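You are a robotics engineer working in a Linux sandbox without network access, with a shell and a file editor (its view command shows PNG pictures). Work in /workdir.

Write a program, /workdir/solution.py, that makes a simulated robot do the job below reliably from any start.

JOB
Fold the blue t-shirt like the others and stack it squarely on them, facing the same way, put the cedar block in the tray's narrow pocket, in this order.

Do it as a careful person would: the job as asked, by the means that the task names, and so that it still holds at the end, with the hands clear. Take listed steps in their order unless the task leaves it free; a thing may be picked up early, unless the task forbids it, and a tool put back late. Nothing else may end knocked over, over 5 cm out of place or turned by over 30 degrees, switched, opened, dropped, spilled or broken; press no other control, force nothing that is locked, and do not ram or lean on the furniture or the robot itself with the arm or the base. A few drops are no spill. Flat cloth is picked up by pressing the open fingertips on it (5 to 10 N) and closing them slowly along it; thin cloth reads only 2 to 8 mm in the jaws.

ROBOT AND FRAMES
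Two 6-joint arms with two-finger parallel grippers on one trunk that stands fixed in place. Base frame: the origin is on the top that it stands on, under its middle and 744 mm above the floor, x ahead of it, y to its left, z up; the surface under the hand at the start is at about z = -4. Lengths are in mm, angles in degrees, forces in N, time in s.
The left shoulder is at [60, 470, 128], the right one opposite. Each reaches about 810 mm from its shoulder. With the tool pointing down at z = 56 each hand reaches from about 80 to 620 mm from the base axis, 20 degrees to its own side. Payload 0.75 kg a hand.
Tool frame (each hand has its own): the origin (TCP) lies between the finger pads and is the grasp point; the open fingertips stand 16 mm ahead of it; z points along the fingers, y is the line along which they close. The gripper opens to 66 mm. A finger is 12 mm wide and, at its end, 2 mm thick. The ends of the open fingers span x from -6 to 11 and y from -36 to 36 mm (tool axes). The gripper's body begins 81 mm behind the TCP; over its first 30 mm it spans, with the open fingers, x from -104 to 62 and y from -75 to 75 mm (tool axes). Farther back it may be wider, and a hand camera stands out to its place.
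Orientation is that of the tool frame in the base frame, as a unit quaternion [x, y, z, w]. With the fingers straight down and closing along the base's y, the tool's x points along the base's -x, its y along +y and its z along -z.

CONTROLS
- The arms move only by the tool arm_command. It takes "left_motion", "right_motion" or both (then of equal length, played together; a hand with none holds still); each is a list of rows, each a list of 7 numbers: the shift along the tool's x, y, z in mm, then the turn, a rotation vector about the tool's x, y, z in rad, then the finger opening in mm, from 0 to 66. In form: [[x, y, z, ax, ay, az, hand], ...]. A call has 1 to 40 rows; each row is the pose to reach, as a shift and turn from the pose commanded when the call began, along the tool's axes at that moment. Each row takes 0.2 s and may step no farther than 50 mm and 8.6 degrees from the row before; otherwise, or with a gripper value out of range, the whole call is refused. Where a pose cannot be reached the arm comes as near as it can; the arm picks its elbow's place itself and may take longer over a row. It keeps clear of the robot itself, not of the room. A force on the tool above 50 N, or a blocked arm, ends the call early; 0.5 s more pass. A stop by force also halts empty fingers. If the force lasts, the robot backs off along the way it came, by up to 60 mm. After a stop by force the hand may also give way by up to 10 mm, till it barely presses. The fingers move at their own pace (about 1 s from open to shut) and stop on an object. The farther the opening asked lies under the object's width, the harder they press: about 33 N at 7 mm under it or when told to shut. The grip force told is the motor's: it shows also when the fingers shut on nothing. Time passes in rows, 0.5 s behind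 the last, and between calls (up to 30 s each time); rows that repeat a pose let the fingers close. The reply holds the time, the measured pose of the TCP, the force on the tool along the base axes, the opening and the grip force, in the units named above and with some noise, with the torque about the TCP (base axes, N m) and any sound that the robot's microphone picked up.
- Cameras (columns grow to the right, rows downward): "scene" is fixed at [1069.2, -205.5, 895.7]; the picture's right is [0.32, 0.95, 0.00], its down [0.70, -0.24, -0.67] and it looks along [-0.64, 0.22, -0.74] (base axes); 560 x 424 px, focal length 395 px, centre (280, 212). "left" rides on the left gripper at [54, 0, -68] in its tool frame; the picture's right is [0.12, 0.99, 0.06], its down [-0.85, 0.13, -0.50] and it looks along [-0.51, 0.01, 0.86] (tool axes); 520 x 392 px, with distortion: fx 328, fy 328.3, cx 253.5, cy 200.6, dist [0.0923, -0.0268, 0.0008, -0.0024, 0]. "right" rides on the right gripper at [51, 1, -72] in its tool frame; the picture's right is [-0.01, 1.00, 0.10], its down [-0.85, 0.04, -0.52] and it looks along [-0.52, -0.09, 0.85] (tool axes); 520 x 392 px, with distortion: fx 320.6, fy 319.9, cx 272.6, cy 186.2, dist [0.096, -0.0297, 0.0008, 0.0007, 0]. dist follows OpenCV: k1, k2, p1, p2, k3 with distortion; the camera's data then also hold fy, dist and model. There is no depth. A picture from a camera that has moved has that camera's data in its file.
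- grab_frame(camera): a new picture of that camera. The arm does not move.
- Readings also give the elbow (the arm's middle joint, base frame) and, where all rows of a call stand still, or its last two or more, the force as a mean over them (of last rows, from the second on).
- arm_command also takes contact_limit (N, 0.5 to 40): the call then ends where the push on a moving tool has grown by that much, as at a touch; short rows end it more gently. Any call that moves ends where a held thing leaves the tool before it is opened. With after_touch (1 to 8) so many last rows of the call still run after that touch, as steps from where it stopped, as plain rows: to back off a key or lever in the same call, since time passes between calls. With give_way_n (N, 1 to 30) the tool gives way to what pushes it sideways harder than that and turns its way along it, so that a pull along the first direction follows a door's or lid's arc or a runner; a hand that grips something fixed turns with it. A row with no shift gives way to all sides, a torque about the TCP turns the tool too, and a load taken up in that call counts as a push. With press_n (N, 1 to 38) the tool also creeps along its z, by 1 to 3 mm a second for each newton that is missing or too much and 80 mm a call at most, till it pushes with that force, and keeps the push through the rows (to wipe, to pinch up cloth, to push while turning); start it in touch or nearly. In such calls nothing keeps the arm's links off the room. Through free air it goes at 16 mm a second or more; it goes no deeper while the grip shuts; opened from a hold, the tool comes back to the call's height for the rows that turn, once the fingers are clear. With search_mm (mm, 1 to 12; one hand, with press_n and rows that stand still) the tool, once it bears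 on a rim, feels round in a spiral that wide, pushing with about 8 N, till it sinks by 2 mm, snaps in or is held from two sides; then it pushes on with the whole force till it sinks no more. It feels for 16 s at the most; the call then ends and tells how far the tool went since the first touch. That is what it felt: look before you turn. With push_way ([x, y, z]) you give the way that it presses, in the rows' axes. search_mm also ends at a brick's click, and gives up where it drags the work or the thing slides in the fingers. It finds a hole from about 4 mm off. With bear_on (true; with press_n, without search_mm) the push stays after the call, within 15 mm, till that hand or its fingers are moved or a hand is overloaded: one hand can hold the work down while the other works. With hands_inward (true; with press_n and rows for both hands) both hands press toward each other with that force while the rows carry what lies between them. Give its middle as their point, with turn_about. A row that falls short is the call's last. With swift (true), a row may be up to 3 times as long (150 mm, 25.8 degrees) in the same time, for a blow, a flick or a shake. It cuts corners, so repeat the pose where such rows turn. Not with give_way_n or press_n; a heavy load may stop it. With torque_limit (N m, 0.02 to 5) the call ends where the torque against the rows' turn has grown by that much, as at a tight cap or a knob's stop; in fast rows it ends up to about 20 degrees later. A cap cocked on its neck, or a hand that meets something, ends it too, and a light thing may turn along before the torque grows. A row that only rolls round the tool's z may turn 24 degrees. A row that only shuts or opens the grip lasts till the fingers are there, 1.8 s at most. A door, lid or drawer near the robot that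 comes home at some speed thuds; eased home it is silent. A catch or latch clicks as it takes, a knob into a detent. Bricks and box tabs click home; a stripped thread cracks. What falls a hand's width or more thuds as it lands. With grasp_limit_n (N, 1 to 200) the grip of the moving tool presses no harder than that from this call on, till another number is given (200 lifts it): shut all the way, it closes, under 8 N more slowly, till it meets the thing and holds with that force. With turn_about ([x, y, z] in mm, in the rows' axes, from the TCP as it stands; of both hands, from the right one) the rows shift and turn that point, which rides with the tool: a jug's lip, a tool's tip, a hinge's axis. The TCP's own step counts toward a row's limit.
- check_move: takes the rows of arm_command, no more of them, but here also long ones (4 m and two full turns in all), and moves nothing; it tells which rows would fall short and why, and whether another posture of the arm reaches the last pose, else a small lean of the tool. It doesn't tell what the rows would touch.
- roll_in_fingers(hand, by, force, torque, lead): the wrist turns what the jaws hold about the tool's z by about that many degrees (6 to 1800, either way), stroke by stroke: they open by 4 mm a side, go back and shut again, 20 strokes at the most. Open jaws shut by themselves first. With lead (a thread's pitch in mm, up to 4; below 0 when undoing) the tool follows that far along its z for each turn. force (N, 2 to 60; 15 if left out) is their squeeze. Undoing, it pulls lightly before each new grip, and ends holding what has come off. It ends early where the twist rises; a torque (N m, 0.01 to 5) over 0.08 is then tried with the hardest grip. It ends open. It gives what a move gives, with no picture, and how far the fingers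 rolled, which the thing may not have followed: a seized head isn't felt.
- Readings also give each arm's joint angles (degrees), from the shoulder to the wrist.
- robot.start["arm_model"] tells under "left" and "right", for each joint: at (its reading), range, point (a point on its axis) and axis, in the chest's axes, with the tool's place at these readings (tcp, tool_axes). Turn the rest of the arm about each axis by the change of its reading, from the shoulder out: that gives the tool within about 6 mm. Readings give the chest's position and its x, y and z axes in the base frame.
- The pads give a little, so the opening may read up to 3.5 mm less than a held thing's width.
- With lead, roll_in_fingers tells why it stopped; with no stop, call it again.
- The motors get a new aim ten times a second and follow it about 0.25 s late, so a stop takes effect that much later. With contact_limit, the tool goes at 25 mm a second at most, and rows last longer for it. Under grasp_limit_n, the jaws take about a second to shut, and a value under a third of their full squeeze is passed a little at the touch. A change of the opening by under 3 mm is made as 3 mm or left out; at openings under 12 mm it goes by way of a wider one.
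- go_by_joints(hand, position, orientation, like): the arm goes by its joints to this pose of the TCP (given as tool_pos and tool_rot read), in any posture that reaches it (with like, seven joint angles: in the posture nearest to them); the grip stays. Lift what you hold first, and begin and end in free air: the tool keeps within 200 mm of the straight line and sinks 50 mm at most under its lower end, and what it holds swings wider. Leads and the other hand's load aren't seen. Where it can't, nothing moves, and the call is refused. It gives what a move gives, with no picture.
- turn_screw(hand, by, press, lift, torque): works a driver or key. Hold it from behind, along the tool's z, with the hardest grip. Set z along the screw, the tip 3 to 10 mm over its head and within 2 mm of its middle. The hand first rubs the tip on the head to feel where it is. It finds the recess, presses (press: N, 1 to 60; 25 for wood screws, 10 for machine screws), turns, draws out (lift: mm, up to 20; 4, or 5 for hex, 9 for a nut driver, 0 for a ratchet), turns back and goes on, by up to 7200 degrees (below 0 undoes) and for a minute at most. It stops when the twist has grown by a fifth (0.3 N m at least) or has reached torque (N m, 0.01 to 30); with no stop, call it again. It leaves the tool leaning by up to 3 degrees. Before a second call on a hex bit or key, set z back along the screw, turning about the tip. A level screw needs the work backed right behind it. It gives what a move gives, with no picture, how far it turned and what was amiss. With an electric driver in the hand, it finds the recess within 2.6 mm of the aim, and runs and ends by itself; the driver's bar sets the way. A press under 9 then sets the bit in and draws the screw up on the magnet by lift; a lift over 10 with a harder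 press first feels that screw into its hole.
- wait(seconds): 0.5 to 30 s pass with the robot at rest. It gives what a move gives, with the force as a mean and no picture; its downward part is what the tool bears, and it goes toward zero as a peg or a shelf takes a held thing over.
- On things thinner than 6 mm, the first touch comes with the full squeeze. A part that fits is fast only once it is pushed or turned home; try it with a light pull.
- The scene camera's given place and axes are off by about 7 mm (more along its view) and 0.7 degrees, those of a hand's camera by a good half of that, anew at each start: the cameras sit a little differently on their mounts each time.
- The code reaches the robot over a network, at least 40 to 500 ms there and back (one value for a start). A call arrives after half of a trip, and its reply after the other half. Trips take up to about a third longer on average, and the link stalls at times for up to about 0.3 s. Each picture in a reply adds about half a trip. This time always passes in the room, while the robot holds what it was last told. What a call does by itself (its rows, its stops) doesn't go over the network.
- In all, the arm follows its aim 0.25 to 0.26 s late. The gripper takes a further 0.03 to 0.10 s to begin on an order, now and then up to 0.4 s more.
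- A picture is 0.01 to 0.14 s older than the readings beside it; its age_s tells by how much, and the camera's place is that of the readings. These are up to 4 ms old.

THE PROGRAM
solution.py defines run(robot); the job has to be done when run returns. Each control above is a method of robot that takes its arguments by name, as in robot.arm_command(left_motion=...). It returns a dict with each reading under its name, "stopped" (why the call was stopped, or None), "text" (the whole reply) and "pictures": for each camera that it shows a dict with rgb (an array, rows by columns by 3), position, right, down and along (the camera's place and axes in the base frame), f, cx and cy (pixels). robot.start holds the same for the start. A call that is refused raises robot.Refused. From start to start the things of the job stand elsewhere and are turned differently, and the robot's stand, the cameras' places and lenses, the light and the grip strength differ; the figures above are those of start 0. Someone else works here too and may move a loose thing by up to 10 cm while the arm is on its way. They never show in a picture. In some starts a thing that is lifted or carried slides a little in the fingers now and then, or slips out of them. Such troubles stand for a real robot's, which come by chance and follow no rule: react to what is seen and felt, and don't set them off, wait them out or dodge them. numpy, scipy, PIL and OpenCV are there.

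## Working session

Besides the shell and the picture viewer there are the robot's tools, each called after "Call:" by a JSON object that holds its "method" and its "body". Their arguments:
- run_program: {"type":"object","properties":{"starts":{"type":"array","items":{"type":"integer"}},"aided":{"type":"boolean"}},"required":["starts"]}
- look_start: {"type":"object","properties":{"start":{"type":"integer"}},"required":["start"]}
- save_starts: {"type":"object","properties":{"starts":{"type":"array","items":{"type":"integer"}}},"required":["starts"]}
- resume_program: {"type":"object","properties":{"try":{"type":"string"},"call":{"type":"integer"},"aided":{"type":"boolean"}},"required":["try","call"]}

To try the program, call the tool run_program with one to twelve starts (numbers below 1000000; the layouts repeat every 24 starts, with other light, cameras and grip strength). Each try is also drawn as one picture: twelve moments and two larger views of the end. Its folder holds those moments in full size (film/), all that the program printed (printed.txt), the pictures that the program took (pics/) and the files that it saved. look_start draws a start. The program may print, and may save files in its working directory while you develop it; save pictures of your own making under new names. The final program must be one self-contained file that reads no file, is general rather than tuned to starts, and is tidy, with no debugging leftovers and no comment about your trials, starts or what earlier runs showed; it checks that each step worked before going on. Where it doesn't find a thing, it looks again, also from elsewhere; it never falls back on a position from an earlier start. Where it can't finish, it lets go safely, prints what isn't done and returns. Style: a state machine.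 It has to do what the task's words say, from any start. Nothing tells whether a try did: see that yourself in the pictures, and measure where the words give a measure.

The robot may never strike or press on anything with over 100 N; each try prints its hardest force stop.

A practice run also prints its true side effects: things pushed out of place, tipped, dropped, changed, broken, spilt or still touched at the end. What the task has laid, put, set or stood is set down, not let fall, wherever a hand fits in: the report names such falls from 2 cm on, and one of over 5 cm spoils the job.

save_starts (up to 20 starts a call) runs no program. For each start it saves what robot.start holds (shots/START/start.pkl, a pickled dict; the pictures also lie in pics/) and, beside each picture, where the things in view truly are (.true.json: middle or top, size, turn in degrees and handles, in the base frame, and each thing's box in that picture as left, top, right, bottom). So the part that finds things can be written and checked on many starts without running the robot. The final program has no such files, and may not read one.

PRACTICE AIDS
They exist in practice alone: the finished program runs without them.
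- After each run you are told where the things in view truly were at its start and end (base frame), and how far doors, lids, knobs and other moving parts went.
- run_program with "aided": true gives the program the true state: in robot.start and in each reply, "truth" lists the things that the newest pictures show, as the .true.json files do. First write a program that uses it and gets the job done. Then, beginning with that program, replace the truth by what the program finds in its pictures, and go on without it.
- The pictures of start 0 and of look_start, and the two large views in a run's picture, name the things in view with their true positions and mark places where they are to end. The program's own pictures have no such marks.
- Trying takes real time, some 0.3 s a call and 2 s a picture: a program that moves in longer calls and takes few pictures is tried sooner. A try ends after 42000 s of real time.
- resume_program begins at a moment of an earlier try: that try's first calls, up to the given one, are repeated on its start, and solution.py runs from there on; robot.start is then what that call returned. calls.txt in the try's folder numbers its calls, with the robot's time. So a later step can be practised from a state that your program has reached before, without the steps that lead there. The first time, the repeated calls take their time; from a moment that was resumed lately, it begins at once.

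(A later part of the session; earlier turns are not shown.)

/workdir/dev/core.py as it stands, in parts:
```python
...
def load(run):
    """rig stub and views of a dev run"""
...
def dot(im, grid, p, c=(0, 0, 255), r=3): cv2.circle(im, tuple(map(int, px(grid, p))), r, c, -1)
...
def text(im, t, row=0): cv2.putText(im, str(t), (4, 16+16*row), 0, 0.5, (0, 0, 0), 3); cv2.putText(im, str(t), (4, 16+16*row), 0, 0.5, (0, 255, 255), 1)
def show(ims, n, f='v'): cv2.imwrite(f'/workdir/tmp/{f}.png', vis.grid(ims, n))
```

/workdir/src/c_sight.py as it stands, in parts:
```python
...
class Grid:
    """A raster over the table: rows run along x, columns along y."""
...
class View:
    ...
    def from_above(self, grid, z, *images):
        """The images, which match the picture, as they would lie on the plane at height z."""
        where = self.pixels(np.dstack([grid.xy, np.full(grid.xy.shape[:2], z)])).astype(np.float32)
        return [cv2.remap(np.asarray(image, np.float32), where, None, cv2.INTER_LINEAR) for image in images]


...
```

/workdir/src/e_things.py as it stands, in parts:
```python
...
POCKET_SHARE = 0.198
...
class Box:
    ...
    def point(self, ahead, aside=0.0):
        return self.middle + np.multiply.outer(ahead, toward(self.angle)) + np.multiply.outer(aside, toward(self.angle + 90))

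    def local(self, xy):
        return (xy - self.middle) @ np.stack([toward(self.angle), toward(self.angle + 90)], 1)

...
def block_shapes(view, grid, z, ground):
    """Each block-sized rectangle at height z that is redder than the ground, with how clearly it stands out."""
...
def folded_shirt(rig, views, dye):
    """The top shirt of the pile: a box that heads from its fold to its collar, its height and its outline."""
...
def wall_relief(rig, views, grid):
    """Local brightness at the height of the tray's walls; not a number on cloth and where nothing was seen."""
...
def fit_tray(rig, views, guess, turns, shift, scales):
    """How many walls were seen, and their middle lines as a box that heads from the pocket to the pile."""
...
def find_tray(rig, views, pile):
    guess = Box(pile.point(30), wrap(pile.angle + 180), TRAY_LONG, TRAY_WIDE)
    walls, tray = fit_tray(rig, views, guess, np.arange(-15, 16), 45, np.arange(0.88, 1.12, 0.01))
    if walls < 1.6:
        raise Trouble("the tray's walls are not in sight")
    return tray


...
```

Call:
{"method": "run_program", "body": {"starts": [2,4,5,6,7,8,10,11,16,18,23,24], "aided": true}}

```text
start 2: the program ran to its end; ended at 193 s after 135 calls; force stops 0; side effects: none; picture: runs/018_start2/film.png
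truly, at the start (base frame, mm): blue whale t-shirt middle [549.0, 512.0, 26.0], its own corners (two of the hem, then the upper outer ends) [[520.0, 495.0, 4.0], [546.0, 493.0, -3.0], [621.0, 436.0, -4.0], [507.0, 606.0, -3.0]], the middle of its top edge [590.0, 535.0, -3.0], 21% lying open; cedar block middle [386.0, 394.0, 5.0], turned 167.0 degrees; tray's narrow pocket top [393.0, -342.0, 0.0], turned 98.0 degrees
truly, at the end (base frame, mm): blue whale t-shirt middle [549.0, 512.0, 26.0], its own corners (two of the hem, then the upper outer ends) [[520.0, 495.0, 4.0], [546.0, 493.0, -3.0], [621.0, 436.0, -4.0], [507.0, 606.0, -3.0]], the middle of its top edge [590.0, 535.0, -3.0], 21% lying open; cedar block middle [401.0, -339.0, 10.0], turned 99.0 degrees; tray's narrow pocket top [399.0, -340.0, 0.0], turned 99.0 degrees; folded green t-shirt middle [558.0, -322.0, 30.0]; bamboo wardrobe tray middle [523.0, -321.0, 3.0], turned 99.0 degrees; folded yellow t-shirt middle [560.0, -319.0, 10.0]
Not done: the blue shirt is not folded squarely on the pile

start 4: the program ran to its end; ended at 193 s after 135 calls; force stops 0; side effects: none; picture: runs/018_start4/film.png
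truly, at the start (base frame, mm): blue whale t-shirt middle [507.0, 362.0, 27.0], its own corners (two of the hem, then the upper outer ends) [[475.0, 353.0, 5.0], [500.0, 344.0, -2.0], [559.0, 271.0, -2.0], [488.0, 464.0, -2.0]], the middle of its top edge [553.0, 375.0, -2.0], 21% lying open; cedar block middle [326.0, 426.0, 7.0], turned -29.0 degrees; tray's narrow pocket top [164.0, -270.0, 1.0], turned 86.0 degrees; folded green t-shirt middle [321.0, -283.0, 31.0]; folded yellow t-shirt middle [323.0, -280.0, 11.0]; bamboo wardrobe tray middle [288.0, -279.0, 4.0], turned 86.0 degrees
truly, at the end (base frame, mm): blue whale t-shirt middle [507.0, 362.0, 27.0], its own corners (two of the hem, then the upper outer ends) [[475.0, 353.0, 5.0], [500.0, 344.0, -2.0], [559.0, 271.0, -2.0], [488.0, 464.0, -2.0]], the middle of its top edge [553.0, 375.0, -2.0], 21% lying open; cedar block middle [170.0, -278.0, 12.0], turned 85.0 degrees; tray's narrow pocket top [169.0, -277.0, 1.0], turned 87.0 degrees; folded green t-shirt middle [327.0, -287.0, 31.0]; folded yellow t-shirt middle [329.0, -285.0, 11.0]; bamboo wardrobe tray middle [293.0, -284.0, 4.0], turned 87.0 degrees
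Not done: the blue shirt is not folded squarely on the pile

start 5: the program ran to its end; ended at 507 s after 242 calls; force stops 0; side effects: none; picture: runs/018_start5/film.png
truly, at the start (base frame, mm): blue whale t-shirt middle [446.0, 331.0, 29.0], its own corners (two of the hem, then the upper outer ends) [[418.0, 311.0, 7.0], [445.0, 312.0, 0.0], [525.0, 263.0, 0.0], [394.0, 420.0, 0.0]], the middle of its top edge [484.0, 359.0, 0.0], 21% lying open; cedar block middle [347.0, 244.0, 9.0], turned -105.0 degrees; tray's narrow pocket top [310.0, -286.0, 3.0], turned 52.0 degrees; bamboo wardrobe tray middle [401.0, -358.0, 6.0], turned 52.0 degrees; folded green t-shirt middle [423.0, -377.0, 33.0]; folded yellow t-shirt middle [426.0, -376.0, 13.0]
truly, at the end (base frame, mm): blue whale t-shirt middle [446.0, 330.0, 29.0], its own corners (two of the hem, then the upper outer ends) [[418.0, 311.0, 7.0], [445.0, 312.0, 0.0], [525.0, 263.0, 0.0], [394.0, 420.0, 0.0]], the middle of its top edge [484.0, 359.0, 0.0], 22% lying open; cedar block middle [133.0, -86.0, 9.0], turned -172.0 degrees; tray's narrow pocket top [317.0, -272.0, 3.0], turned 61.0 degrees; bamboo wardrobe tray middle [419.0, -329.0, 6.0], turned 61.0 degrees; folded green t-shirt middle [444.0, -345.0, 33.0]; folded yellow t-shirt middle [446.0, -343.0, 13.0]
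Not done: the blue shirt is not folded squarely on the pile; the cedar block is not in the tray's narrow pocket; the tray is not back in its place

start 6: the program ran to its end; ended at 201 s after 154 calls; force stops 0; side effects: none; picture: runs/018_start6/film.png
truly, at the start (base frame, mm): blue whale t-shirt middle [384.0, 557.0, 27.0], its own corners (two of the hem, then the upper outer ends) [[360.0, 533.0, 5.0], [386.0, 538.0, -2.0], [474.0, 505.0, -2.0], [316.0, 635.0, -2.0]], the middle of its top edge [416.0, 591.0, -1.0], 21% lying open; cedar block middle [208.0, 496.0, 7.0], turned -57.0 degrees; tray's narrow pocket top [372.0, -263.0, 2.0], turned 106.0 degrees; bamboo wardrobe tray middle [499.0, -227.0, 5.0], turned 106.0 degrees; folded green t-shirt middle [533.0, -218.0, 32.0]; folded yellow t-shirt middle [534.0, -215.0, 12.0]
truly, at the end (base frame, mm): blue whale t-shirt middle [384.0, 557.0, 27.0], its own corners (two of the hem, then the upper outer ends) [[360.0, 533.0, 5.0], [386.0, 538.0, -2.0], [474.0, 505.0, -2.0], [316.0, 635.0, -2.0]], the middle of its top edge [416.0, 591.0, -1.0], 21% lying open; cedar block middle [208.0, 496.0, 7.0], turned -57.0 degrees; tray's narrow pocket top [372.0, -263.0, 2.0], turned 106.0 degrees; bamboo wardrobe tray middle [499.0, -227.0, 5.0], turned 106.0 degrees; folded green t-shirt middle [533.0, -218.0, 32.0]; folded yellow t-shirt middle [534.0, -215.0, 12.0]
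park_block: a move ended early: out of reach
park_block: a move ended early: out of reach
park_block: a move ended early: out of reach
park_block: a move ended early: out of reach
park_block: a move ended early: out of reach
park_block: a move ended early: out of reach
Not done: the blue shirt is not folded squarely on the pile; the cedar block is not in the tray's narrow pocket

start 7: the program ran to its end; ended at 201 s after 135 calls; force stops 0; side effects: none; picture: runs/018_start7/film.png
truly, at the start (base frame, mm): blue whale t-shirt middle [611.0, 355.0, 28.0], its own corners (two of the hem, then the upper outer ends) [[582.0, 336.0, 6.0], [609.0, 335.0, -1.0], [688.0, 285.0, -2.0], [560.0, 445.0, -1.0]], the middle of its top edge [649.0, 382.0, -1.0], 21% lying open; cedar block middle [449.0, 430.0, 8.0], turned 146.0 degrees; tray's narrow pocket top [327.0, -396.0, 2.0], turned 88.0 degrees
truly, at the end (base frame, mm): blue whale t-shirt middle [611.0, 355.0, 28.0], its own corners (two of the hem, then the upper outer ends) [[582.0, 336.0, 6.0], [609.0, 335.0, -1.0], [688.0, 285.0, -2.0], [560.0, 445.0, -1.0]], the middle of its top edge [649.0, 382.0, -1.0], 21% lying open; cedar block middle [338.0, -393.0, 12.0], turned -91.0 degrees; tray's narrow pocket top [334.0, -393.0, 2.0], turned 90.0 degrees; folded green t-shirt middle [485.0, -394.0, 32.0]; bamboo wardrobe tray middle [453.0, -393.0, 5.0], turned 90.0 degrees; folded yellow t-shirt middle [487.0, -391.0, 12.0]
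Not done: the blue shirt is not folded squarely on the pile

start 8: the program ran to its end; ended at 328 s after 204 calls; force stops 0; side effects: none; picture: runs/018_start8/film.png
truly, at the start (base frame, mm): blue whale t-shirt middle [427.0, 371.0, 25.0], its own corners (two of the hem, then the upper outer ends) [[393.0, 370.0, 3.0], [416.0, 356.0, -4.0], [457.0, 272.0, -4.0], [430.0, 475.0, -4.0]], the middle of its top edge [474.0, 375.0, -4.0], 21% lying open; cedar block middle [335.0, 411.0, 5.0], turned -22.0 degrees; tray's narrow pocket top [336.0, -322.0, 0.0], turned 80.0 degrees; folded green t-shirt middle [495.0, -352.0, 29.0]; bamboo wardrobe tray middle [462.0, -345.0, 3.0], turned 80.0 degrees; folded yellow t-shirt middle [498.0, -350.0, 9.0]
truly, at the end (base frame, mm): blue whale t-shirt middle [427.0, 371.0, 25.0], its own corners (two of the hem, then the upper outer ends) [[393.0, 370.0, 3.0], [416.0, 356.0, -4.0], [457.0, 272.0, -4.0], [430.0, 475.0, -4.0]], the middle of its top edge [474.0, 375.0, -4.0], 21% lying open; cedar block middle [335.0, 411.0, 5.0], turned -22.0 degrees; tray's narrow pocket top [336.0, -322.0, 0.0], turned 80.0 degrees; folded green t-shirt middle [495.0, -352.0, 29.0]; bamboo wardrobe tray middle [462.0, -345.0, 3.0], turned 80.0 degrees; folded yellow t-shirt middle [498.0, -350.0, 9.0]
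park_block: the cedar block is not in sight
park_block: the cedar block is not in sight
park_block: the cedar block is not in sight
park_block: the cedar block is not in sight
park_block: the cedar block is not in sight
park_block: the cedar block is not in sight
Not done: the blue shirt is not folded squarely on the pile; the cedar block is not in the tray's narrow pocket

start 10: the program ran to its end; ended at 218 s after 180 calls; force stops 0; side effects: none; picture: runs/018_start10/film.png
truly, at the start (base frame, mm): blue whale t-shirt middle [275.0, 383.0, 21.0], its own corners (two of the hem, then the upper outer ends) [[243.0, 374.0, -2.0], [268.0, 365.0, -9.0], [327.0, 292.0, -9.0], [256.0, 484.0, -8.0]], the middle of its top edge [320.0, 396.0, -8.0], 21% lying open; cedar block middle [118.0, 346.0, 1.0], turned 148.0 degrees; tray's narrow pocket top [310.0, -428.0, -5.0], turned 113.0 degrees; folded green t-shirt middle [453.0, -367.0, 25.0]; bamboo wardrobe tray middle [422.0, -379.0, -2.0], turned 113.0 degrees; folded yellow t-shirt middle [454.0, -364.0, 5.0]
truly, at the end (base frame, mm): blue whale t-shirt middle [275.0, 383.0, 21.0], its own corners (two of the hem, then the upper outer ends) [[243.0, 374.0, -2.0], [268.0, 365.0, -9.0], [327.0, 292.0, -9.0], [256.0, 484.0, -8.0]], the middle of its top edge [320.0, 396.0, -8.0], 21% lying open; cedar block middle [118.0, 346.0, 1.0], turned 148.0 degrees; tray's narrow pocket top [310.0, -428.0, -5.0], turned 113.0 degrees; folded green t-shirt middle [453.0, -367.0, 25.0]; bamboo wardrobe tray middle [422.0, -379.0, -2.0], turned 113.0 degrees; folded yellow t-shirt middle [454.0, -364.0, 5.0]
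park_block: a move ended early: out of reach
park_block: a move ended early: out of reach
park_block: a move ended early: out of reach
park_block: a move ended early: out of reach
park_block: a move ended early: out of reach
park_block: a move ended early: out of reach
Not done: the blue shirt is not folded squarely on the pile; the cedar block is not in the tray's narrow pocket

start 11: the program ran to its end; ended at 214 s after 135 calls; force stops 0; side effects: none; picture: runs/018_start11/film.png
truly, at the start (base frame, mm): blue whale t-shirt middle [621.0, 252.0, 22.0], its own corners (two of the hem, then the upper outer ends) [[588.0, 245.0, 0.0], [613.0, 235.0, -7.0], [668.0, 159.0, -7.0], [607.0, 355.0, -6.0]], the middle of its top edge [667.0, 264.0, -6.0], 21% lying open; cedar block middle [421.0, 310.0, 4.0], turned 159.0 degrees; tray's narrow pocket top [263.0, -390.0, -3.0], turned 59.0 degrees
truly, at the end (base frame, mm): blue whale t-shirt middle [621.0, 252.0, 22.0], its own corners (two of the hem, then the upper outer ends) [[588.0, 245.0, 0.0], [613.0, 235.0, -7.0], [668.0, 159.0, -7.0], [607.0, 355.0, -6.0]], the middle of its top edge [667.0, 264.0, -6.0], 21% lying open; cedar block middle [268.0, -390.0, 9.0], turned 60.0 degrees; tray's narrow pocket top [269.0, -388.0, -3.0], turned 61.0 degrees; folded green t-shirt middle [416.0, -472.0, 27.0]; folded yellow t-shirt middle [420.0, -471.0, 7.0]; bamboo wardrobe tray middle [385.0, -453.0, 0.0], turned 61.0 degrees
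Not done: the blue shirt is not folded squarely on the pile

start 16: the program ran to its end; ended at 200 s after 138 calls; force stops 0; side effects: none; picture: runs/018_start16/film.png
truly, at the start (base frame, mm): blue whale t-shirt middle [300.0, 407.0, 28.0], its own corners (two of the hem, then the upper outer ends) [[268.0, 399.0, 6.0], [292.0, 390.0, -1.0], [349.0, 315.0, -1.0], [285.0, 509.0, 0.0]], the middle of its top edge [346.0, 419.0, 0.0], 21% lying open; cedar block middle [257.0, 307.0, 8.0], turned 170.0 degrees; tray's narrow pocket top [273.0, -365.0, 3.0], turned 94.0 degrees; folded green t-shirt middle [437.0, -355.0, 33.0]; folded yellow t-shirt middle [439.0, -353.0, 13.0]; bamboo wardrobe tray middle [402.0, -356.0, 6.0], turned 94.0 degrees
truly, at the end (base frame, mm): blue whale t-shirt middle [300.0, 407.0, 29.0], its own corners (two of the hem, then the upper outer ends) [[268.0, 399.0, 6.0], [292.0, 390.0, -1.0], [349.0, 315.0, -1.0], [285.0, 509.0, 0.0]], the middle of its top edge [346.0, 419.0, 0.0], 21% lying open; cedar block middle [280.0, -362.0, 13.0], turned 94.0 degrees; tray's narrow pocket top [278.0, -360.0, 3.0], turned 96.0 degrees; folded green t-shirt middle [442.0, -345.0, 33.0]; bamboo wardrobe tray middle [407.0, -347.0, 6.0], turned 96.0 degrees; folded yellow t-shirt middle [444.0, -342.0, 13.0]
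Not done: the blue shirt is not folded squarely on the pile

start 18: the program ran to its end; ended at 236 s after 150 calls; force stops 0; side effects: none; picture: runs/018_start18/film.png
truly, at the start (base frame, mm): blue whale t-shirt middle [504.0, 247.0, 21.0], its own corners (two of the hem, then the upper outer ends) [[471.0, 253.0, -1.0], [490.0, 234.0, -8.0], [513.0, 143.0, -8.0], [529.0, 347.0, -8.0]], the middle of its top edge [551.0, 241.0, -8.0], 22% lying open; cedar block middle [290.0, 323.0, 1.0], turned -166.0 degrees; tray's narrow pocket top [230.0, -559.0, -5.0], turned 107.0 degrees
truly, at the end (base frame, mm): blue whale t-shirt middle [504.0, 247.0, 21.0], its own corners (two of the hem, then the upper outer ends) [[471.0, 253.0, -1.0], [490.0, 234.0, -8.0], [513.0, 143.0, -8.0], [529.0, 347.0, -8.0]], the middle of its top edge [551.0, 241.0, -8.0], 22% lying open; cedar block middle [239.0, -552.0, 6.0], turned 109.0 degrees; tray's narrow pocket top [238.0, -553.0, -5.0], turned 109.0 degrees; folded green t-shirt middle [378.0, -517.0, 25.0]; folded yellow t-shirt middle [379.0, -514.0, 5.0]; bamboo wardrobe tray middle [347.0, -514.0, -2.0], turned 109.0 degrees
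Not done: the blue shirt is not folded squarely on the pile

start 23: the program ran to its end; ended at 254 s after 167 calls; force stops 0; side effects: none; picture: runs/018_start23/film.png
truly, at the start (base frame, mm): blue whale t-shirt middle [274.0, 418.0, 22.0], its own corners (two of the hem, then the upper outer ends) [[241.0, 410.0, 0.0], [266.0, 401.0, -7.0], [323.0, 327.0, -7.0], [258.0, 521.0, -6.0]], the middle of its top edge [320.0, 431.0, -6.0], 21% lying open; cedar block middle [162.0, 358.0, 3.0], turned 141.0 degrees; tray's narrow pocket top [286.0, -444.0, -3.0], turned 122.0 degrees; folded green t-shirt middle [426.0, -358.0, 27.0]; bamboo wardrobe tray middle [396.0, -376.0, 0.0], turned 122.0 degrees; folded yellow t-shirt middle [427.0, -355.0, 7.0]
truly, at the end (base frame, mm): blue whale t-shirt middle [274.0, 418.0, 23.0], its own corners (two of the hem, then the upper outer ends) [[241.0, 410.0, 0.0], [266.0, 401.0, -7.0], [323.0, 327.0, -7.0], [258.0, 521.0, -6.0]], the middle of its top edge [319.0, 431.0, -6.0], 22% lying open; cedar block middle [290.0, -440.0, 8.0], turned 123.0 degrees; tray's narrow pocket top [291.0, -441.0, -3.0], turned 126.0 degrees; folded green t-shirt middle [424.0, -345.0, 27.0]; bamboo wardrobe tray middle [395.0, -364.0, 0.0], turned 126.0 degrees; folded yellow t-shirt middle [425.0, -341.0, 7.0]
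Not done: the blue shirt is not folded squarely on the pile

start 24: the program ran to its end; ended at 219 s after 152 calls; force stops 0; side effects: none; picture: runs/018_start24/film.png
truly, at the start (base frame, mm): blue whale t-shirt middle [613.0, 427.0, 26.0], its own corners (two of the hem, then the upper outer ends) [[581.0, 417.0, 4.0], [606.0, 409.0, -3.0], [667.0, 338.0, -3.0], [591.0, 528.0, -3.0]], the middle of its top edge [658.0, 442.0, -3.0], 21% lying open; cedar block middle [403.0, 456.0, 7.0], turned -170.0 degrees; tray's narrow pocket top [443.0, -392.0, 1.0], turned 113.0 degrees
truly, at the end (base frame, mm): blue whale t-shirt middle [613.0, 427.0, 26.0], its own corners (two of the hem, then the upper outer ends) [[581.0, 417.0, 4.0], [606.0, 409.0, -3.0], [667.0, 338.0, -3.0], [591.0, 528.0, -3.0]], the middle of its top edge [658.0, 442.0, -3.0], 21% lying open; cedar block middle [450.0, -395.0, 12.0], turned 114.0 degrees; tray's narrow pocket top [448.0, -395.0, 1.0], turned 115.0 degrees; bamboo wardrobe tray middle [561.0, -344.0, 4.0], turned 115.0 degrees; folded green t-shirt middle [612.0, -342.0, 29.0]; folded yellow t-shirt middle [593.0, -327.0, 10.0]
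return_tray: the tray's wall is not in the fingers
Not done: the blue shirt is not folded squarely on the pile
```

```bash
cd /workdir && for s in 6 10 8; do echo "#### $s"; sed -n '/== park_block /,/== park_block+ /p' runs/018_start$s/dev.txt | cut -c1-330 | tail -24 | head -17; done; echo '#### 5'; grep -E '==|fit_tray|TROUBLE' runs/018_start5/dev.txt | head -50;  sed -n '/== fetch_tray /,/== fetch_tray+ /p' runs/018_start5/dev.txt | cut -c1-200 | tail -12
```

```text
#### 6
    ~ block_near Box([203.8 496.7] 122.5° 39x29)
[61] park_block rows=1 t=90.1 real=77   
    l [175.5 490.8 125.4] d=[ 0.7 -0.6 -0.6] yaw=10 lean=[0. 0.] F=[2.7, -1.1, 1.3] w=66.0 g=0.1
    ~ block_near Box([203.8 496.5] 122.7° 40x30)
[63] park_block rows=2 t=91.8 real=78   
    l [202.  497.2  55. ] d=[-1.7  0.7 -0.9] yaw=10 lean=[0. 0.] F=[1.0, -0.8, 2.0] w=66.0 g=0.0
    ~ block_near Box([204.2 496.4] 123.7° 39x29)
    ~ crowding 0.0
    ~ crowding 0.0
[65] park_block rows=5 t=94.2 real=80   
    l [204.1 496.5  41.7] d=[-0.1  0.1 -2.2] yaw=34 lean=[0. 0.] F=[0.8, -0.8, 2.5] w=66.0 g=0.0
    ~ block_near Box([204.  495.9] 123.7° 38x29)
[67] park_block rows=4 t=96.2 real=82   
    l [204.1 496.5  41.4] d=[ 0.1  0.5 37.5] yaw=34 lean=[0. 0.] F=[1.1, -0.1, 1.2] w=61.0 g=0.1
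!! TROUBLE park_block a move ended early: out of reach
[68] park_block rows=4 t=98.0 real=83   
    l [203.8 499.1 148. ] d=[-0.3  2.6  2.1] yaw=34 lean=[-0.  0.] F=[-0.7, 0.6, -3.0] w=66.0 g=0.1
#### 10
    r [ 330.9 -436.6  249. ] d=[ 0.9  3.4 -1.6] yaw=20 lean=[0. 0.] F=[0.4, 0.6, 2.9] w=66.0 g=0.0
[65] park_block rows=7 t=82.1 real=79   
    l [102.2 377.4 120.1] d=[-0.4 -3.6 -0.6] yaw=-64 lean=[0. 0.] F=[1.0, -1.4, 1.4] w=66.0 g=0.1
    ~ block_near Box([118.1 346.2] 148.0° 41x31)
[67] park_block rows=1 t=83.0 real=81   
    l [104.7 374.3 118.7] d=[-0.7  1.6 -1.9] yaw=-64 lean=[0. 0.] F=[-2.4, 2.4, -1.9] w=66.0 g=0.1
    ~ block_near Box([118.  346.2] 148.0° 42x32)
[69] park_block rows=2 t=84.3 real=82   
    l [118.7 346.1  50. ] d=[ 0.6 -0.1 -0.7] yaw=-64 lean=[0. 0.] F=[0.2, 0.5, 2.5] w=66.0 g=0.1
    ~ block_near Box([118.1 345.9] 148.0° 42x31)
    ~ crowding 0.08108651
    ~ crowding 0.19445322
[71] park_block rows=9 t=86.0 real=84   
    l [118.  347.2  49.6] d=[-0.1  1.3 11. ] yaw=-122 lean=[0. 0.] F=[-1.3, 0.0, -0.1] w=66.0 g=0.0
!! TROUBLE park_block a move ended early: out of reach
[72] park_block rows=4 t=87.4 real=85   
    l [118.7 347.1 145. ] d=[ 0.6 -0.   4.3] yaw=-93 lean=[-0.  1.] F=[-1.7, -0.6, -3.6] w=66.0 g=0.1
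#### 8
    ~ find_block TROUBLE the cedar block is not in sight
[67] park_block rows=21 t=92.0 real=86   
    l [427.7 299.8 338. ] d=[-2.3 -0.2  2. ] yaw=-90 lean=[ 4. -2.] F=[-7.0, 3.2, -5.5] w=65.9 g=0.1
    r [ 431.3 -299.2  337.5] d=[1.3 0.8 1.4] yaw=90 lean=[4. 2.] F=[-6.2, -2.2, -5.7] w=65.9 g=0.1
    ~ find_block TROUBLE the cedar block is not in sight
[70] park_block rows=13 t=96.3 real=90   
    l [430.3 400.1 345.5] d=[ 0.3  0.1 -0.5] yaw=0 lean=[15.  0.] F=[5.9, -1.8, 4.4] w=65.9 g=0.0
    r [ 430.4 -399.6  344.4] d=[ 0.4  0.4 -1.7] yaw=0 lean=[15.  0.] F=[5.2, 0.9, 5.4] w=65.9 g=0.1
    ~ find_block TROUBLE the cedar block is not in sight
[73] park_block rows=13 t=100.9 real=95   
    l [379.3 417.6 350.2] d=[-0.7 -2.4  4.2] yaw=90 lean=[ 1. -0.] F=[-1.2, 0.3, -1.9] w=65.9 g=0.1
    r [ 377.5 -418.1  349.8] d=[-2.5  1.9  3.8] yaw=-90 lean=[1. 0.] F=[-2.4, 0.8, -4.5] w=65.9 g=0.1
    ~ find_block TROUBLE the cedar block is not in sight
    ~ find_block TROUBLE the cedar block is not in sight
!! TROUBLE park_block the cedar block is not in sight
[76] park_block rows=2 t=104.2 real=100   
    l [379.9 419.1 349.7] d=[-0.1 -0.9  3.7] yaw=90 lean=[ 1. -0.] F=[3.4, -1.4, 3.5] w=65.9 g=0.1
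#### 5
== gauge 0
== survey 44
    ~ fit_tray (np.float64(3.1335356029176724), Box([ 401.5 -362.2] -38.8° 297x221))
== park_block 54
== draw_out 74
== fetch_tray 74
    ~ fit_tray (np.float64(3.2114562473511707), Box([ 401.5 -362.4] -39.5° 297x221))
    ~ fit_tray (np.float64(1.0634701626145837), Box([ 392.1 -354.9] -38.5° 297x221))
== fetch_tray+ 87
    ~ fit_tray (np.float64(3.036265949857237), Box([ 391.4 -254.5] 64.4° 297x221))
    ~ fit_tray (np.float64(1.096871534320116), Box([ 385.4 -267.1] 64.4° 297x221))
== fetch_tray++ 102
    ~ fit_tray (np.float64(2.906133652442691), Box([ 388.7 -252.6] 69.2° 300x223))
    ~ fit_tray (np.float64(1.1113625112652774), Box([ 381.8 -265. ] 69.2° 300x223))
== fetch_tray+++ 117
    ~ fit_tray (np.float64(2.960809289425608), Box([ 377.3 -251.6] 72.0° 300x223))
    ~ fit_tray (np.float64(1.1355980355262751), Box([ 372.  -264.6] 72.0° 300x223))
== fetch_tray++++ 132
    ~ fit_tray (np.float64(3.0406853336358077), Box([ 375.6 -252.9] 74.9° 297x221))
    ~ fit_tray (np.float64(1.086887678458691), Box([ 372.  -265.4] 73.9° 297x221))
== fetch_tray+++++ 147
    ~ fit_tray (np.float64(3.110933561384675), Box([ 370.1 -246.3] 76.8° 300x223))
    ~ fit_tray (np.float64(1.0882489674657583), Box([ 365.9 -259.7] 76.8° 300x223))
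== return_tray 162
    ~ fit_tray (np.float64(3.150815170025815), Box([ 363.8 -247.2] 78.7° 300x223))
    ~ fit_tray (np.float64(1.1088651704609394), Box([ 363.  -261.4] 78.7° 300x223))
== return_tray+ 177
    ~ fit_tray (np.float64(3.0614805480551723), Box([ 435.  -290.4] -12.0° 297x221))
    ~ fit_tray (np.float64(1.0079619551503656), Box([ 422.  -288.7] -12.0° 297x221))
== return_tray++ 190
    ~ fit_tray (np.float64(3.0865366880357246), Box([ 433.2 -308.9] -17.9° 300x223))
    ~ fit_tray (np.float64(1.0317722057521337), Box([ 420.5 -306.1] -16.9° 300x223))
== return_tray+++ 203
    ~ fit_tray (np.float64(3.02971902038455), Box([ 431.  -314.6] -21.5° 300x223))
    ~ fit_tray (np.float64(1.0630986175656314), Box([ 418.8 -310. ] -20.5° 300x223))
== return_tray++++ 216
    ~ fit_tray (np.float64(3.045499556851386), Box([ 425.7 -322.4] -24.5° 300x223))
    ~ fit_tray (np.float64(1.0598965785145753), Box([ 413.1 -318.8] -24.5° 300x223))
== return_tray+++++ 229
    ~ fit_tray (np.float64(3.1648746994376187), Box([ 422.7 -329.9] -27.7° 300x223))
    ~ fit_tray (np.float64(1.01576742067933), Box([ 411.1 -324. ] -26.7° 300x223))
== end 242
[82] fetch_tray rows=9 t=143.9 real=145   
    r [ 288.5 -267.9   98.2] d=[ 1.6  0.  -0.7] yaw=51 lean=[0. 0.] F=[1.8, -0.2, 2.8] w=66.1 g=0.0
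    ~ fit_tray (np.float64(1.0634701626145837), Box([ 392.1 -354.9] -38.5° 297x221))
[84] fetch_tray rows=3 t=146.2 real=147   
    r [ 276.1 -261.9   27.8] d=[ 0.3  0.6 -1.2] yaw=52 lean=[0. 0.] F=[1.0, 0.4, 2.1] w=36.1 g=0.1
[85] fetch_tray rows=3 t=148.8 real=150   
    r [ 278.4 -265.6    5.3] d=[ 2.6 -3.1 -0.7] yaw=52 lean=[0. 0.] F=[2.7, -0.5, 4.9] w=4.5 g=21.0
[86] fetch_tray rows=20 t=153.9 real=159   
    r [ 327.5 -390.8    5.5] d=[-2.5 -2.3 -1.5] yaw=180 lean=[0. 0.] F=[7.4, -0.2, -3.0] w=10.1 g=21.0
[87] fetch_tray rows=4 t=155.7 real=161   
    r [ 328.8 -385.8  122.3] d=[-1.2  2.7  3.4] yaw=180 lean=[0. 0.] F=[0.1, 0.2, -2.8] w=30.2 g=0.1
== fetch_tray+ 87
```

```bash
cd /workdir && echo '#### 24'; grep -B12 TROUBLE runs/018_start24/dev.txt | cut -c1-200; echo '### 23'; grep -E '==|~|TROUBLE' runs/018_start23/dev.txt; grep -h calibrate runs/018*/dev.txt | paste -sd' '
```

```text
#### 24
    r [ 339.5 -336.9  295.8] d=[ 0.7  0.6 -1.1] yaw=90 lean=[0. 0.] F=[-4.9, -1.2, -4.8] w=66.0 g=0.1
[104] return_tray rows=7 t=145.6 real=140   
    r [ 416.4 -302.   297.5] d=[ 0.4 -0.5  0.6] yaw=140 lean=[0. 0.] F=[-6.6, -3.0, -5.9] w=66.0 g=0.1
    ~ folded_shirt (Box([ 355.8 -195. ] -86.8° 208x179), np.float64(42.0))
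    ~ fit_tray (np.float64(2.8768246306836605), Box([ 339.3 -235.7] 89.2° 332x247))
[106] return_tray rows=21 t=152.2 real=147   
    r [ 337.2 -401.9   96.2] d=[ 0.4 -0.3 -0.7] yaw=-1 lean=[0. 0.] F=[1.1, 0.6, 2.2] w=66.0 g=0.0
    ~ fit_tray (np.float64(1.0240990284264073), Box([ 330.  -251.5] 89.2° 332x247))
[108] return_tray rows=3 t=153.5 real=148   
    r [ 327.9 -417.7   26.5] d=[ 0.3 -0.3 -0.4] yaw=-1 lean=[0. 0.] F=[1.0, 1.1, 1.8] w=36.0 g=0.1
[109] return_tray rows=3 t=155.3 real=151   
    r [ 332.9 -405.5   14. ] d=[ 5.3 11.9 10. ] yaw=-1 lean=[0. 0.] F=[-4.9, 5.3, 29.5] w=0.0 g=25.8
!! TROUBLE return_tray the tray's wall is not in the fingers
### 23
== gauge 0
    ~ calibrate 0.5042002906106607
== survey 44
    ~ folded_shirt (Box([ 441.3 -354.6] -146.6° 213x177), np.float64(38.0))
    ~ fit_tray (np.float64(3.7078221095323833), Box([ 409.6 -371.8] 32.4° 325x242))
== park_block 54
    ~ find_block TROUBLE the cedar block is not in sight
    ~ find_block TROUBLE the cedar block is not in sight
    ~ find_block Box([166.5 360.5] 135.0° 45x35)
    ~ block_near Box([168.1 359.5] 143.1° 39x32)
    ~ block_near Box([168.2 359.2] 143.1° 39x32)
    ~ block_near Box([167.9 359. ] 140.7° 39x31)
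    ~ crowding 0.18386804
    ~ crowding 0.0025335432
    ~ block_near Box([167.4 359.2] 141.3° 39x30)
    ~ block_near Box([135.5 -87.3] 98.1° 41x32)
== draw_out 80
== fetch_tray 80
    ~ folded_shirt (Box([ 441.1 -354.4] -146.8° 212x178), np.float64(40.0))
    ~ fit_tray (np.float64(3.6804371821284585), Box([ 409.4 -371.5] 32.2° 325x242))
    ~ fit_tray (np.float64(0.9080597417098296), Box([ 396.4 -380.9] 32.2° 325x242))
== fetch_tray+ 93
    ~ folded_shirt (Box([ 353.9 -209.8] -95.2° 213x177), np.float64(40.0))
    ~ fit_tray (np.float64(3.6781228017377865), Box([ 348.6 -244.5] 83.8° 329x244))
== stack 102
== return_tray 102
    ~ folded_shirt (Box([ 354.  -209.8] -95.1° 212x177), np.float64(40.0))
    ~ fit_tray (np.float64(3.5755198003816626), Box([ 348.8 -244.4] 83.9° 329x244))
    ~ fit_tray (np.float64(0.9208248764228821), Box([ 347.1 -259.3] 83.9° 329x244))
== return_tray+ 117
    ~ folded_shirt (Box([ 426.9 -322.9] -136.6° 214x177), np.float64(38.0))
    ~ fit_tray (np.float64(3.505145499439238), Box([ 399.4 -344.6] 42.4° 329x244))
    ~ fit_tray (np.float64(0.9069082364940642), Box([ 388.7 -356.7] 41.4° 329x244))
== return_tray++ 130
    ~ folded_shirt (Box([ 433.3 -331.9] -139.4° 213x178), np.float64(40.0))
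    ~ fit_tray (np.float64(3.5188622238826737), Box([ 404.7 -352.3] 39.6° 329x244))
    ~ fit_tray (np.float64(0.9105751838254927), Box([ 392.4 -362.5] 39.6° 329x244))
== return_tray+++ 143
    ~ folded_shirt (Box([ 439.3 -340.3] -142.6° 214x178), np.float64(38.0))
    ~ fit_tray (np.float64(3.612708089704516), Box([ 408.8 -359.7] 36.4° 329x244))
== place_block 150
    ~ block_near Box([135.5 -85.5] 98.1° 40x30)
    ~ block_near Box([135.5 -85.8] 98.7° 41x31)
    ~ block_near Box([135.3 -85.6] 98.1° 41x30)
    ~ crowding 0.0
    ~ crowding 0.0
    ~ block_near Box([135.7 -85.5] 98.1° 40x30)
    ~ block_in Box([ 299.4 -439.3] 123.7° 41x40)
== end 167
    ~ calibrate 0.30938209528408367     ~ calibrate 0.3044454733572223     ~ calibrate 0.38790215434985315     ~ calibrate 0.4086459970174393     ~ calibrate 0.3662628417878342     ~ calibrate 0.5042002906106607     ~ calibrate 0.344832741424301     ~ calibrate 0.3449262874039478     ~ calibrate 0.3099097855121028     ~ calibrate 0.1809842135563552     ~ calibrate 0.6114933111389507     ~ calibrate 0.3693611972516982
```

```bash
cd /workdir && cat > tmp/q1.py <<'E'
import sys,time; sys.path.insert(0,'dev')
from core import *
for s in (6,10):
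    rig,V,L=load(f'runs/018_start{s}')
    c=[c for c in L['calls'] if 'out of reach' in c[3]['text']][0]; print([l for l in c[3]['text'].split('\n') if 'reach' in l or 'left_joint' in l])
print([(j['range']) for j in pickle.load(open('shots/0/start.pkl','rb'))['arm_model']['left']['joints']] if 'joints' in pickle.load(open('shots/0/start.pkl','rb'))['arm_model']['left'] else pickle.load(open('shots/0/start.pkl','rb'))['arm_model']['left'])
rig,V,L=load('runs/018_start8'); c=np.array([335,411.]); ims=[]
for v in [v for v in V if v.label=='park_block' and v.camera=='left'][:7]:
    S=sorted(block_shapes(v,Grid((-100,-750),(750,750),2.0),rig.table,v.arm.wood),key=lambda s:-s[0]); print([(round(s,2),b.middle) for s,b in S[:2]],v.arm.wood)
    g=Grid(c-100,c+100,.8); im=np.ascontiguousarray(np.clip(v.from_above(g,15,v.rgb)[0],0,255).astype(np.uint8)[...,::-1]); ims.append(im)
for s in (5,23,24,2,7,18,4):
    rig,V,L=load(f'runs/018_start{s}'); v=[v for v in V if v.label=='fetch_tray'][3]; c=v.position[:2]; g=Grid(c-150,c+150,1.2)
    im=np.ascontiguousarray(np.clip(v.from_above(g,rig.table+15,v.rgb)[0],0,255).astype(np.uint8)[...,::-1]); dot(im,g,c); text(im,s); ims.append(im)
show(ims,7)
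E
python3 tmp/q1.py; for s in 23 18 2 24 16; do grep -A1 -E 'tray rows=(20|2[0-9]|3) ' runs/018_start$s/dev.txt | grep -E 'g=[1-9][0-9]' | sed 's/.*F=//' | paste -sd' '; done
```

```text
['left_joint angles: [-9.5, -32.0, 0.0, 153.4, -0.4, 58.0, 26.0]', "left hand out of reach, approached as far as the arm can: row 1 (row 1: the arm would meet the robot's body; short by 8.0 mm and 0.0 degrees)"]
['left_joint angles: [63.9, -35.7, 0.0, 153.9, 2.0, 62.6, -31.0]', "left hand out of reach, approached as far as the arm can: row 5 (row 5: the arm would meet the robot's body; short by 0.0 mm and 8.0 degrees)"]
{'at': [15.42, -13.85, 0.0, 90.65, -0.02, 104.31, 15.4], 'range': [[-175.0, 175.0], [-104.0, 70.0], [0.0, 0.0], [2.0, 178.0], [-175.0, 175.0], [-105.0, 126.0], [-175.0, 175.0]], 'point': [[60.0, 470.0, -48.0], [60.0, 470.0, 0.0], [60.0, 470.0, 0.0], [46.5, 473.7, 305.6], [234.2, 421.9, 351.2], [328.1, 396.0, 374.1], [326.1, 396.6, 269.3]], 'axis': [[0.0, 0.0, -1.0], [0.266, 0.964, 0.0], [0.0, 0.0, 0.0], [0.266, 0.964, 0.0], [-0.9385, 0.2589, -0.2283], [0.2659, 0.964, 0.0003], [0.0186, -0.0054, 0.9998]], 'slides': [False, False, False, False, False, False, False], 'tcp': [324.4, 397.1, 174.4], 'tool_axes': [[-0.9998, -0.0005, 0.0178], [-0.0004, 1.0, 0.0054], [-0.0178, 0.0054, -0.9998]]}
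[(np.float64(0.47), array([335.8, 411.6])), (np.float64(0.44), array([336.7, 412.4]))] [ 0.1 -0.4]
[(np.float64(0.4), array([330., 413.])), (np.float64(0.25), array([328., 413.]))] [ 0.1 -0.4]
[(np.float64(0.11), array([ 369.4, -423.7])), (np.float64(0.09), array([ 402.4, -211.1]))] [ 0.1 -0.4]
[(np.float64(0.49), array([335.6, 410.2])), (np.float64(0.43), array([335.6, 411.6]))] [ 0.1 -0.4]
[(np.float64(0.12), array([ 457.9, -219.8])), (np.float64(0.11), array([ 467.7, -641.4]))] [ 0.1 -0.4]
[] [ 0.1 -0.4]
[] [ 0.1 -0.4]
[0.2, 1.8, 2.6] w=4.8 g=32.8 [6.1, -1.1, -4.2] w=5.7 g=32.9 [0.5, 1.6, 2.7] w=4.8 g=32.8 [-5.3, 2.5, -2.4] w=6.6 g=33.0 [2.0, 1.4, 2.2] w=4.8 g=33.3 [-6.4, 1.1, -1.3] w=6.0 g=33.0 [0.5, -0.5, 3.1] w=4.8 g=33.1 [-6.4, -0.1, -1.7] w=5.1 g=33.1
[1.8, 0.1, 2.6] w=4.3 g=30.9 [5.7, -1.4, -1.6] w=14.8 g=30.8 [0.0, 0.1, 1.8] w=4.3 g=31.4 [5.9, 0.2, -3.6] w=4.3 g=31.0 [1.0, 0.8, 1.1] w=4.3 g=31.4 [-3.4, 3.4, -2.0] w=4.3 g=31.0
[1.7, 0.7, 2.2] w=4.6 g=33.1 [6.4, 0.3, -2.5] w=6.7 g=33.0 [-0.3, 0.9, 1.7] w=4.6 g=33.4 [-6.5, -1.9, -1.6] w=4.6 g=33.3
[2.2, 0.9, 3.7] w=4.5 g=33.1 [6.2, 1.2, -4.3] w=4.5 g=33.0 [-4.9, 5.3, 29.5] w=0.0 g=25.8 [-0.9, 1.8, 4.4] w=4.5 g=33.0 [-6.8, 0.2, -0.4] w=4.5 g=32.7
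[0.1, -0.4, 0.9] w=4.8 g=32.6 [5.9, 0.2, -4.2] w=4.8 g=32.7 [1.1, 0.0, 1.7] w=4.8 g=33.7 [3.6, 4.1, -4.1] w=4.8 g=32.6
```

View /workdir/tmp/v.png

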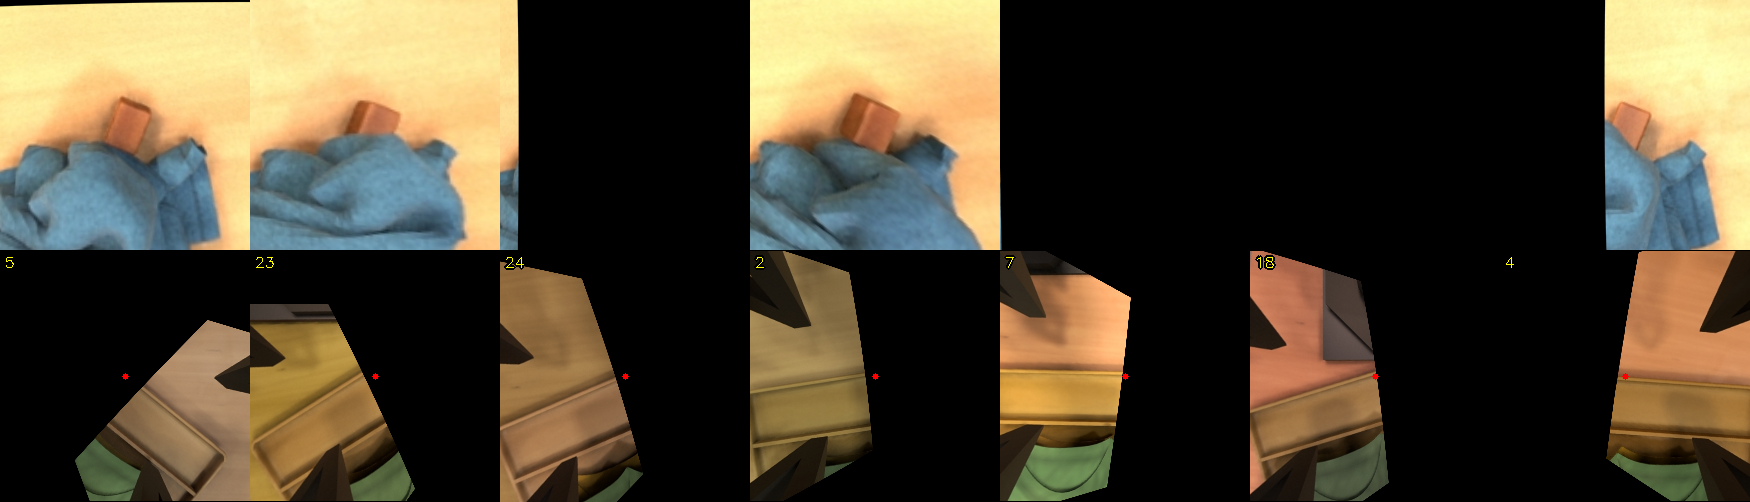

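```bash
cd /workdir && cat > tmp/q2.py <<'E'
import sys,time; sys.path.insert(0,'dev')
from core import *
ims=[]
for s in (5,23,24,2,7,18):
    rig,V,L=load(f'runs/018_start{s}'); W=[v for v in V if v.label=='fetch_tray']; t=find_tray(rig,W[:3],folded_shirt(rig,W[:3],'green')[0]); v=W[3]; c=t.point(-t.long/2); g=Grid(c-140,c+140,1.0)
    r=wall_relief(rig,[v],g); im=cv2.cvtColor(np.clip(128+np.nan_to_num(r)*400,0,255).astype(np.uint8),cv2.COLOR_GRAY2BGR); sc,b=fit_tray(rig,[v],t,np.arange(-3,4),16,[1.0]); print(s,sc,t.local(b.middle))
    for a in(-60,0,60): dot(im,g,t.point(-t.long/2,a),r=1); dot(im,g,t.point(t.long*(POCKET_SHARE-.5),a),r=1); dot(im,g,b.point(-t.long/2,a),(0,255,0),1)
    ims.append(im)
show(ims,6)
E
python3 tmp/q2.py; sed -n '/^def wall_relief/,/^def find_tray/p' src/e_things.py
```

```text
5 1.0634701626145837 [-12.   -0.2]
23 0.9080597417098296 [-16.  -1.]
24 1.1360507101011297 [-15.  -0.]
2 0.9888348048514245 [0. 0.]
7 1.2480494099712371 [-14.   1.]
18 1.17468872834444 [-1.  1.]
def wall_relief(rig, views, grid):
    """Local brightness at the height of the tray's walls; not a number on cloth and where nothing was seen."""
    total = count = 0.0
    for view in views:
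        free = ~(view.arm.hidden | dyed(view, "green") | dyed(view, "blue"))
        grey, seen = view.from_above(grid, rig.table + TRAY_HIGH, np.log(view.rgb.mean(2) + 6.0), free)
        seen = shrunk(seen > 0.99, 3)
        total, count = total + (blur(grey, 1) - blur(grey * seen, 12) / (blur(seen, 12) + 1e-6)) * seen, count + seen
    return total / np.where(count, count, np.nan)


def fit_tray(rig, views, guess, turns, shift, scales):
    """How many walls were seen, and their middle lines as a box that heads from the pocket to the pile."""
    grid = Grid(guess.middle - 290, guess.middle + 290, 1.0)
    relief = wall_relief(rig, views, grid)
    steps, shifts, fits = np.arange(-250.0, 251.0), np.arange(-shift, shift + 1.0), []

    def ridges(angle, reach):
        cuts = grid.sample(relief, replace(guess, angle=angle).point(*np.meshgrid(steps, np.linspace(-reach, reach, 60))))
        return {way: np.tanh(np.nan_to_num(cuts - np.roll(cuts, 5 * way, 1)) / 0.1).mean(0) for way in (1, -1)}

    def best(flanks, walls):
        score = -0.002 * np.abs(shifts)
        for wall in walls:
            inner, outer = flanks[np.sign(wall)], flanks[-np.sign(wall)]
            score += np.interp(shifts + wall, steps, 0.7 * inner + 0.3 * outer)
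        return score.max(), shifts[score.argmax()]

    for angle in guess.angle + turns:
        lengthwise, crosswise = ridges(angle, 100), ridges(angle + 90, 150)
        for scale in scales:
            box = Box(guess.middle, angle, guess.long * scale, guess.wide * scale)
            ends, ahead = best(lengthwise, box.long * np.array([-0.5, POCKET_SHARE - 0.5, 0.5]))
            sides, aside = best(crosswise, box.wide * np.array([-0.5, 0.5]))
            fits.append((ends + sides, replace(box, middle=box.point(ahead, aside))))
    return max(fits, key=lambda fit: fit[0])


def find_tray(rig, views, pile):
```

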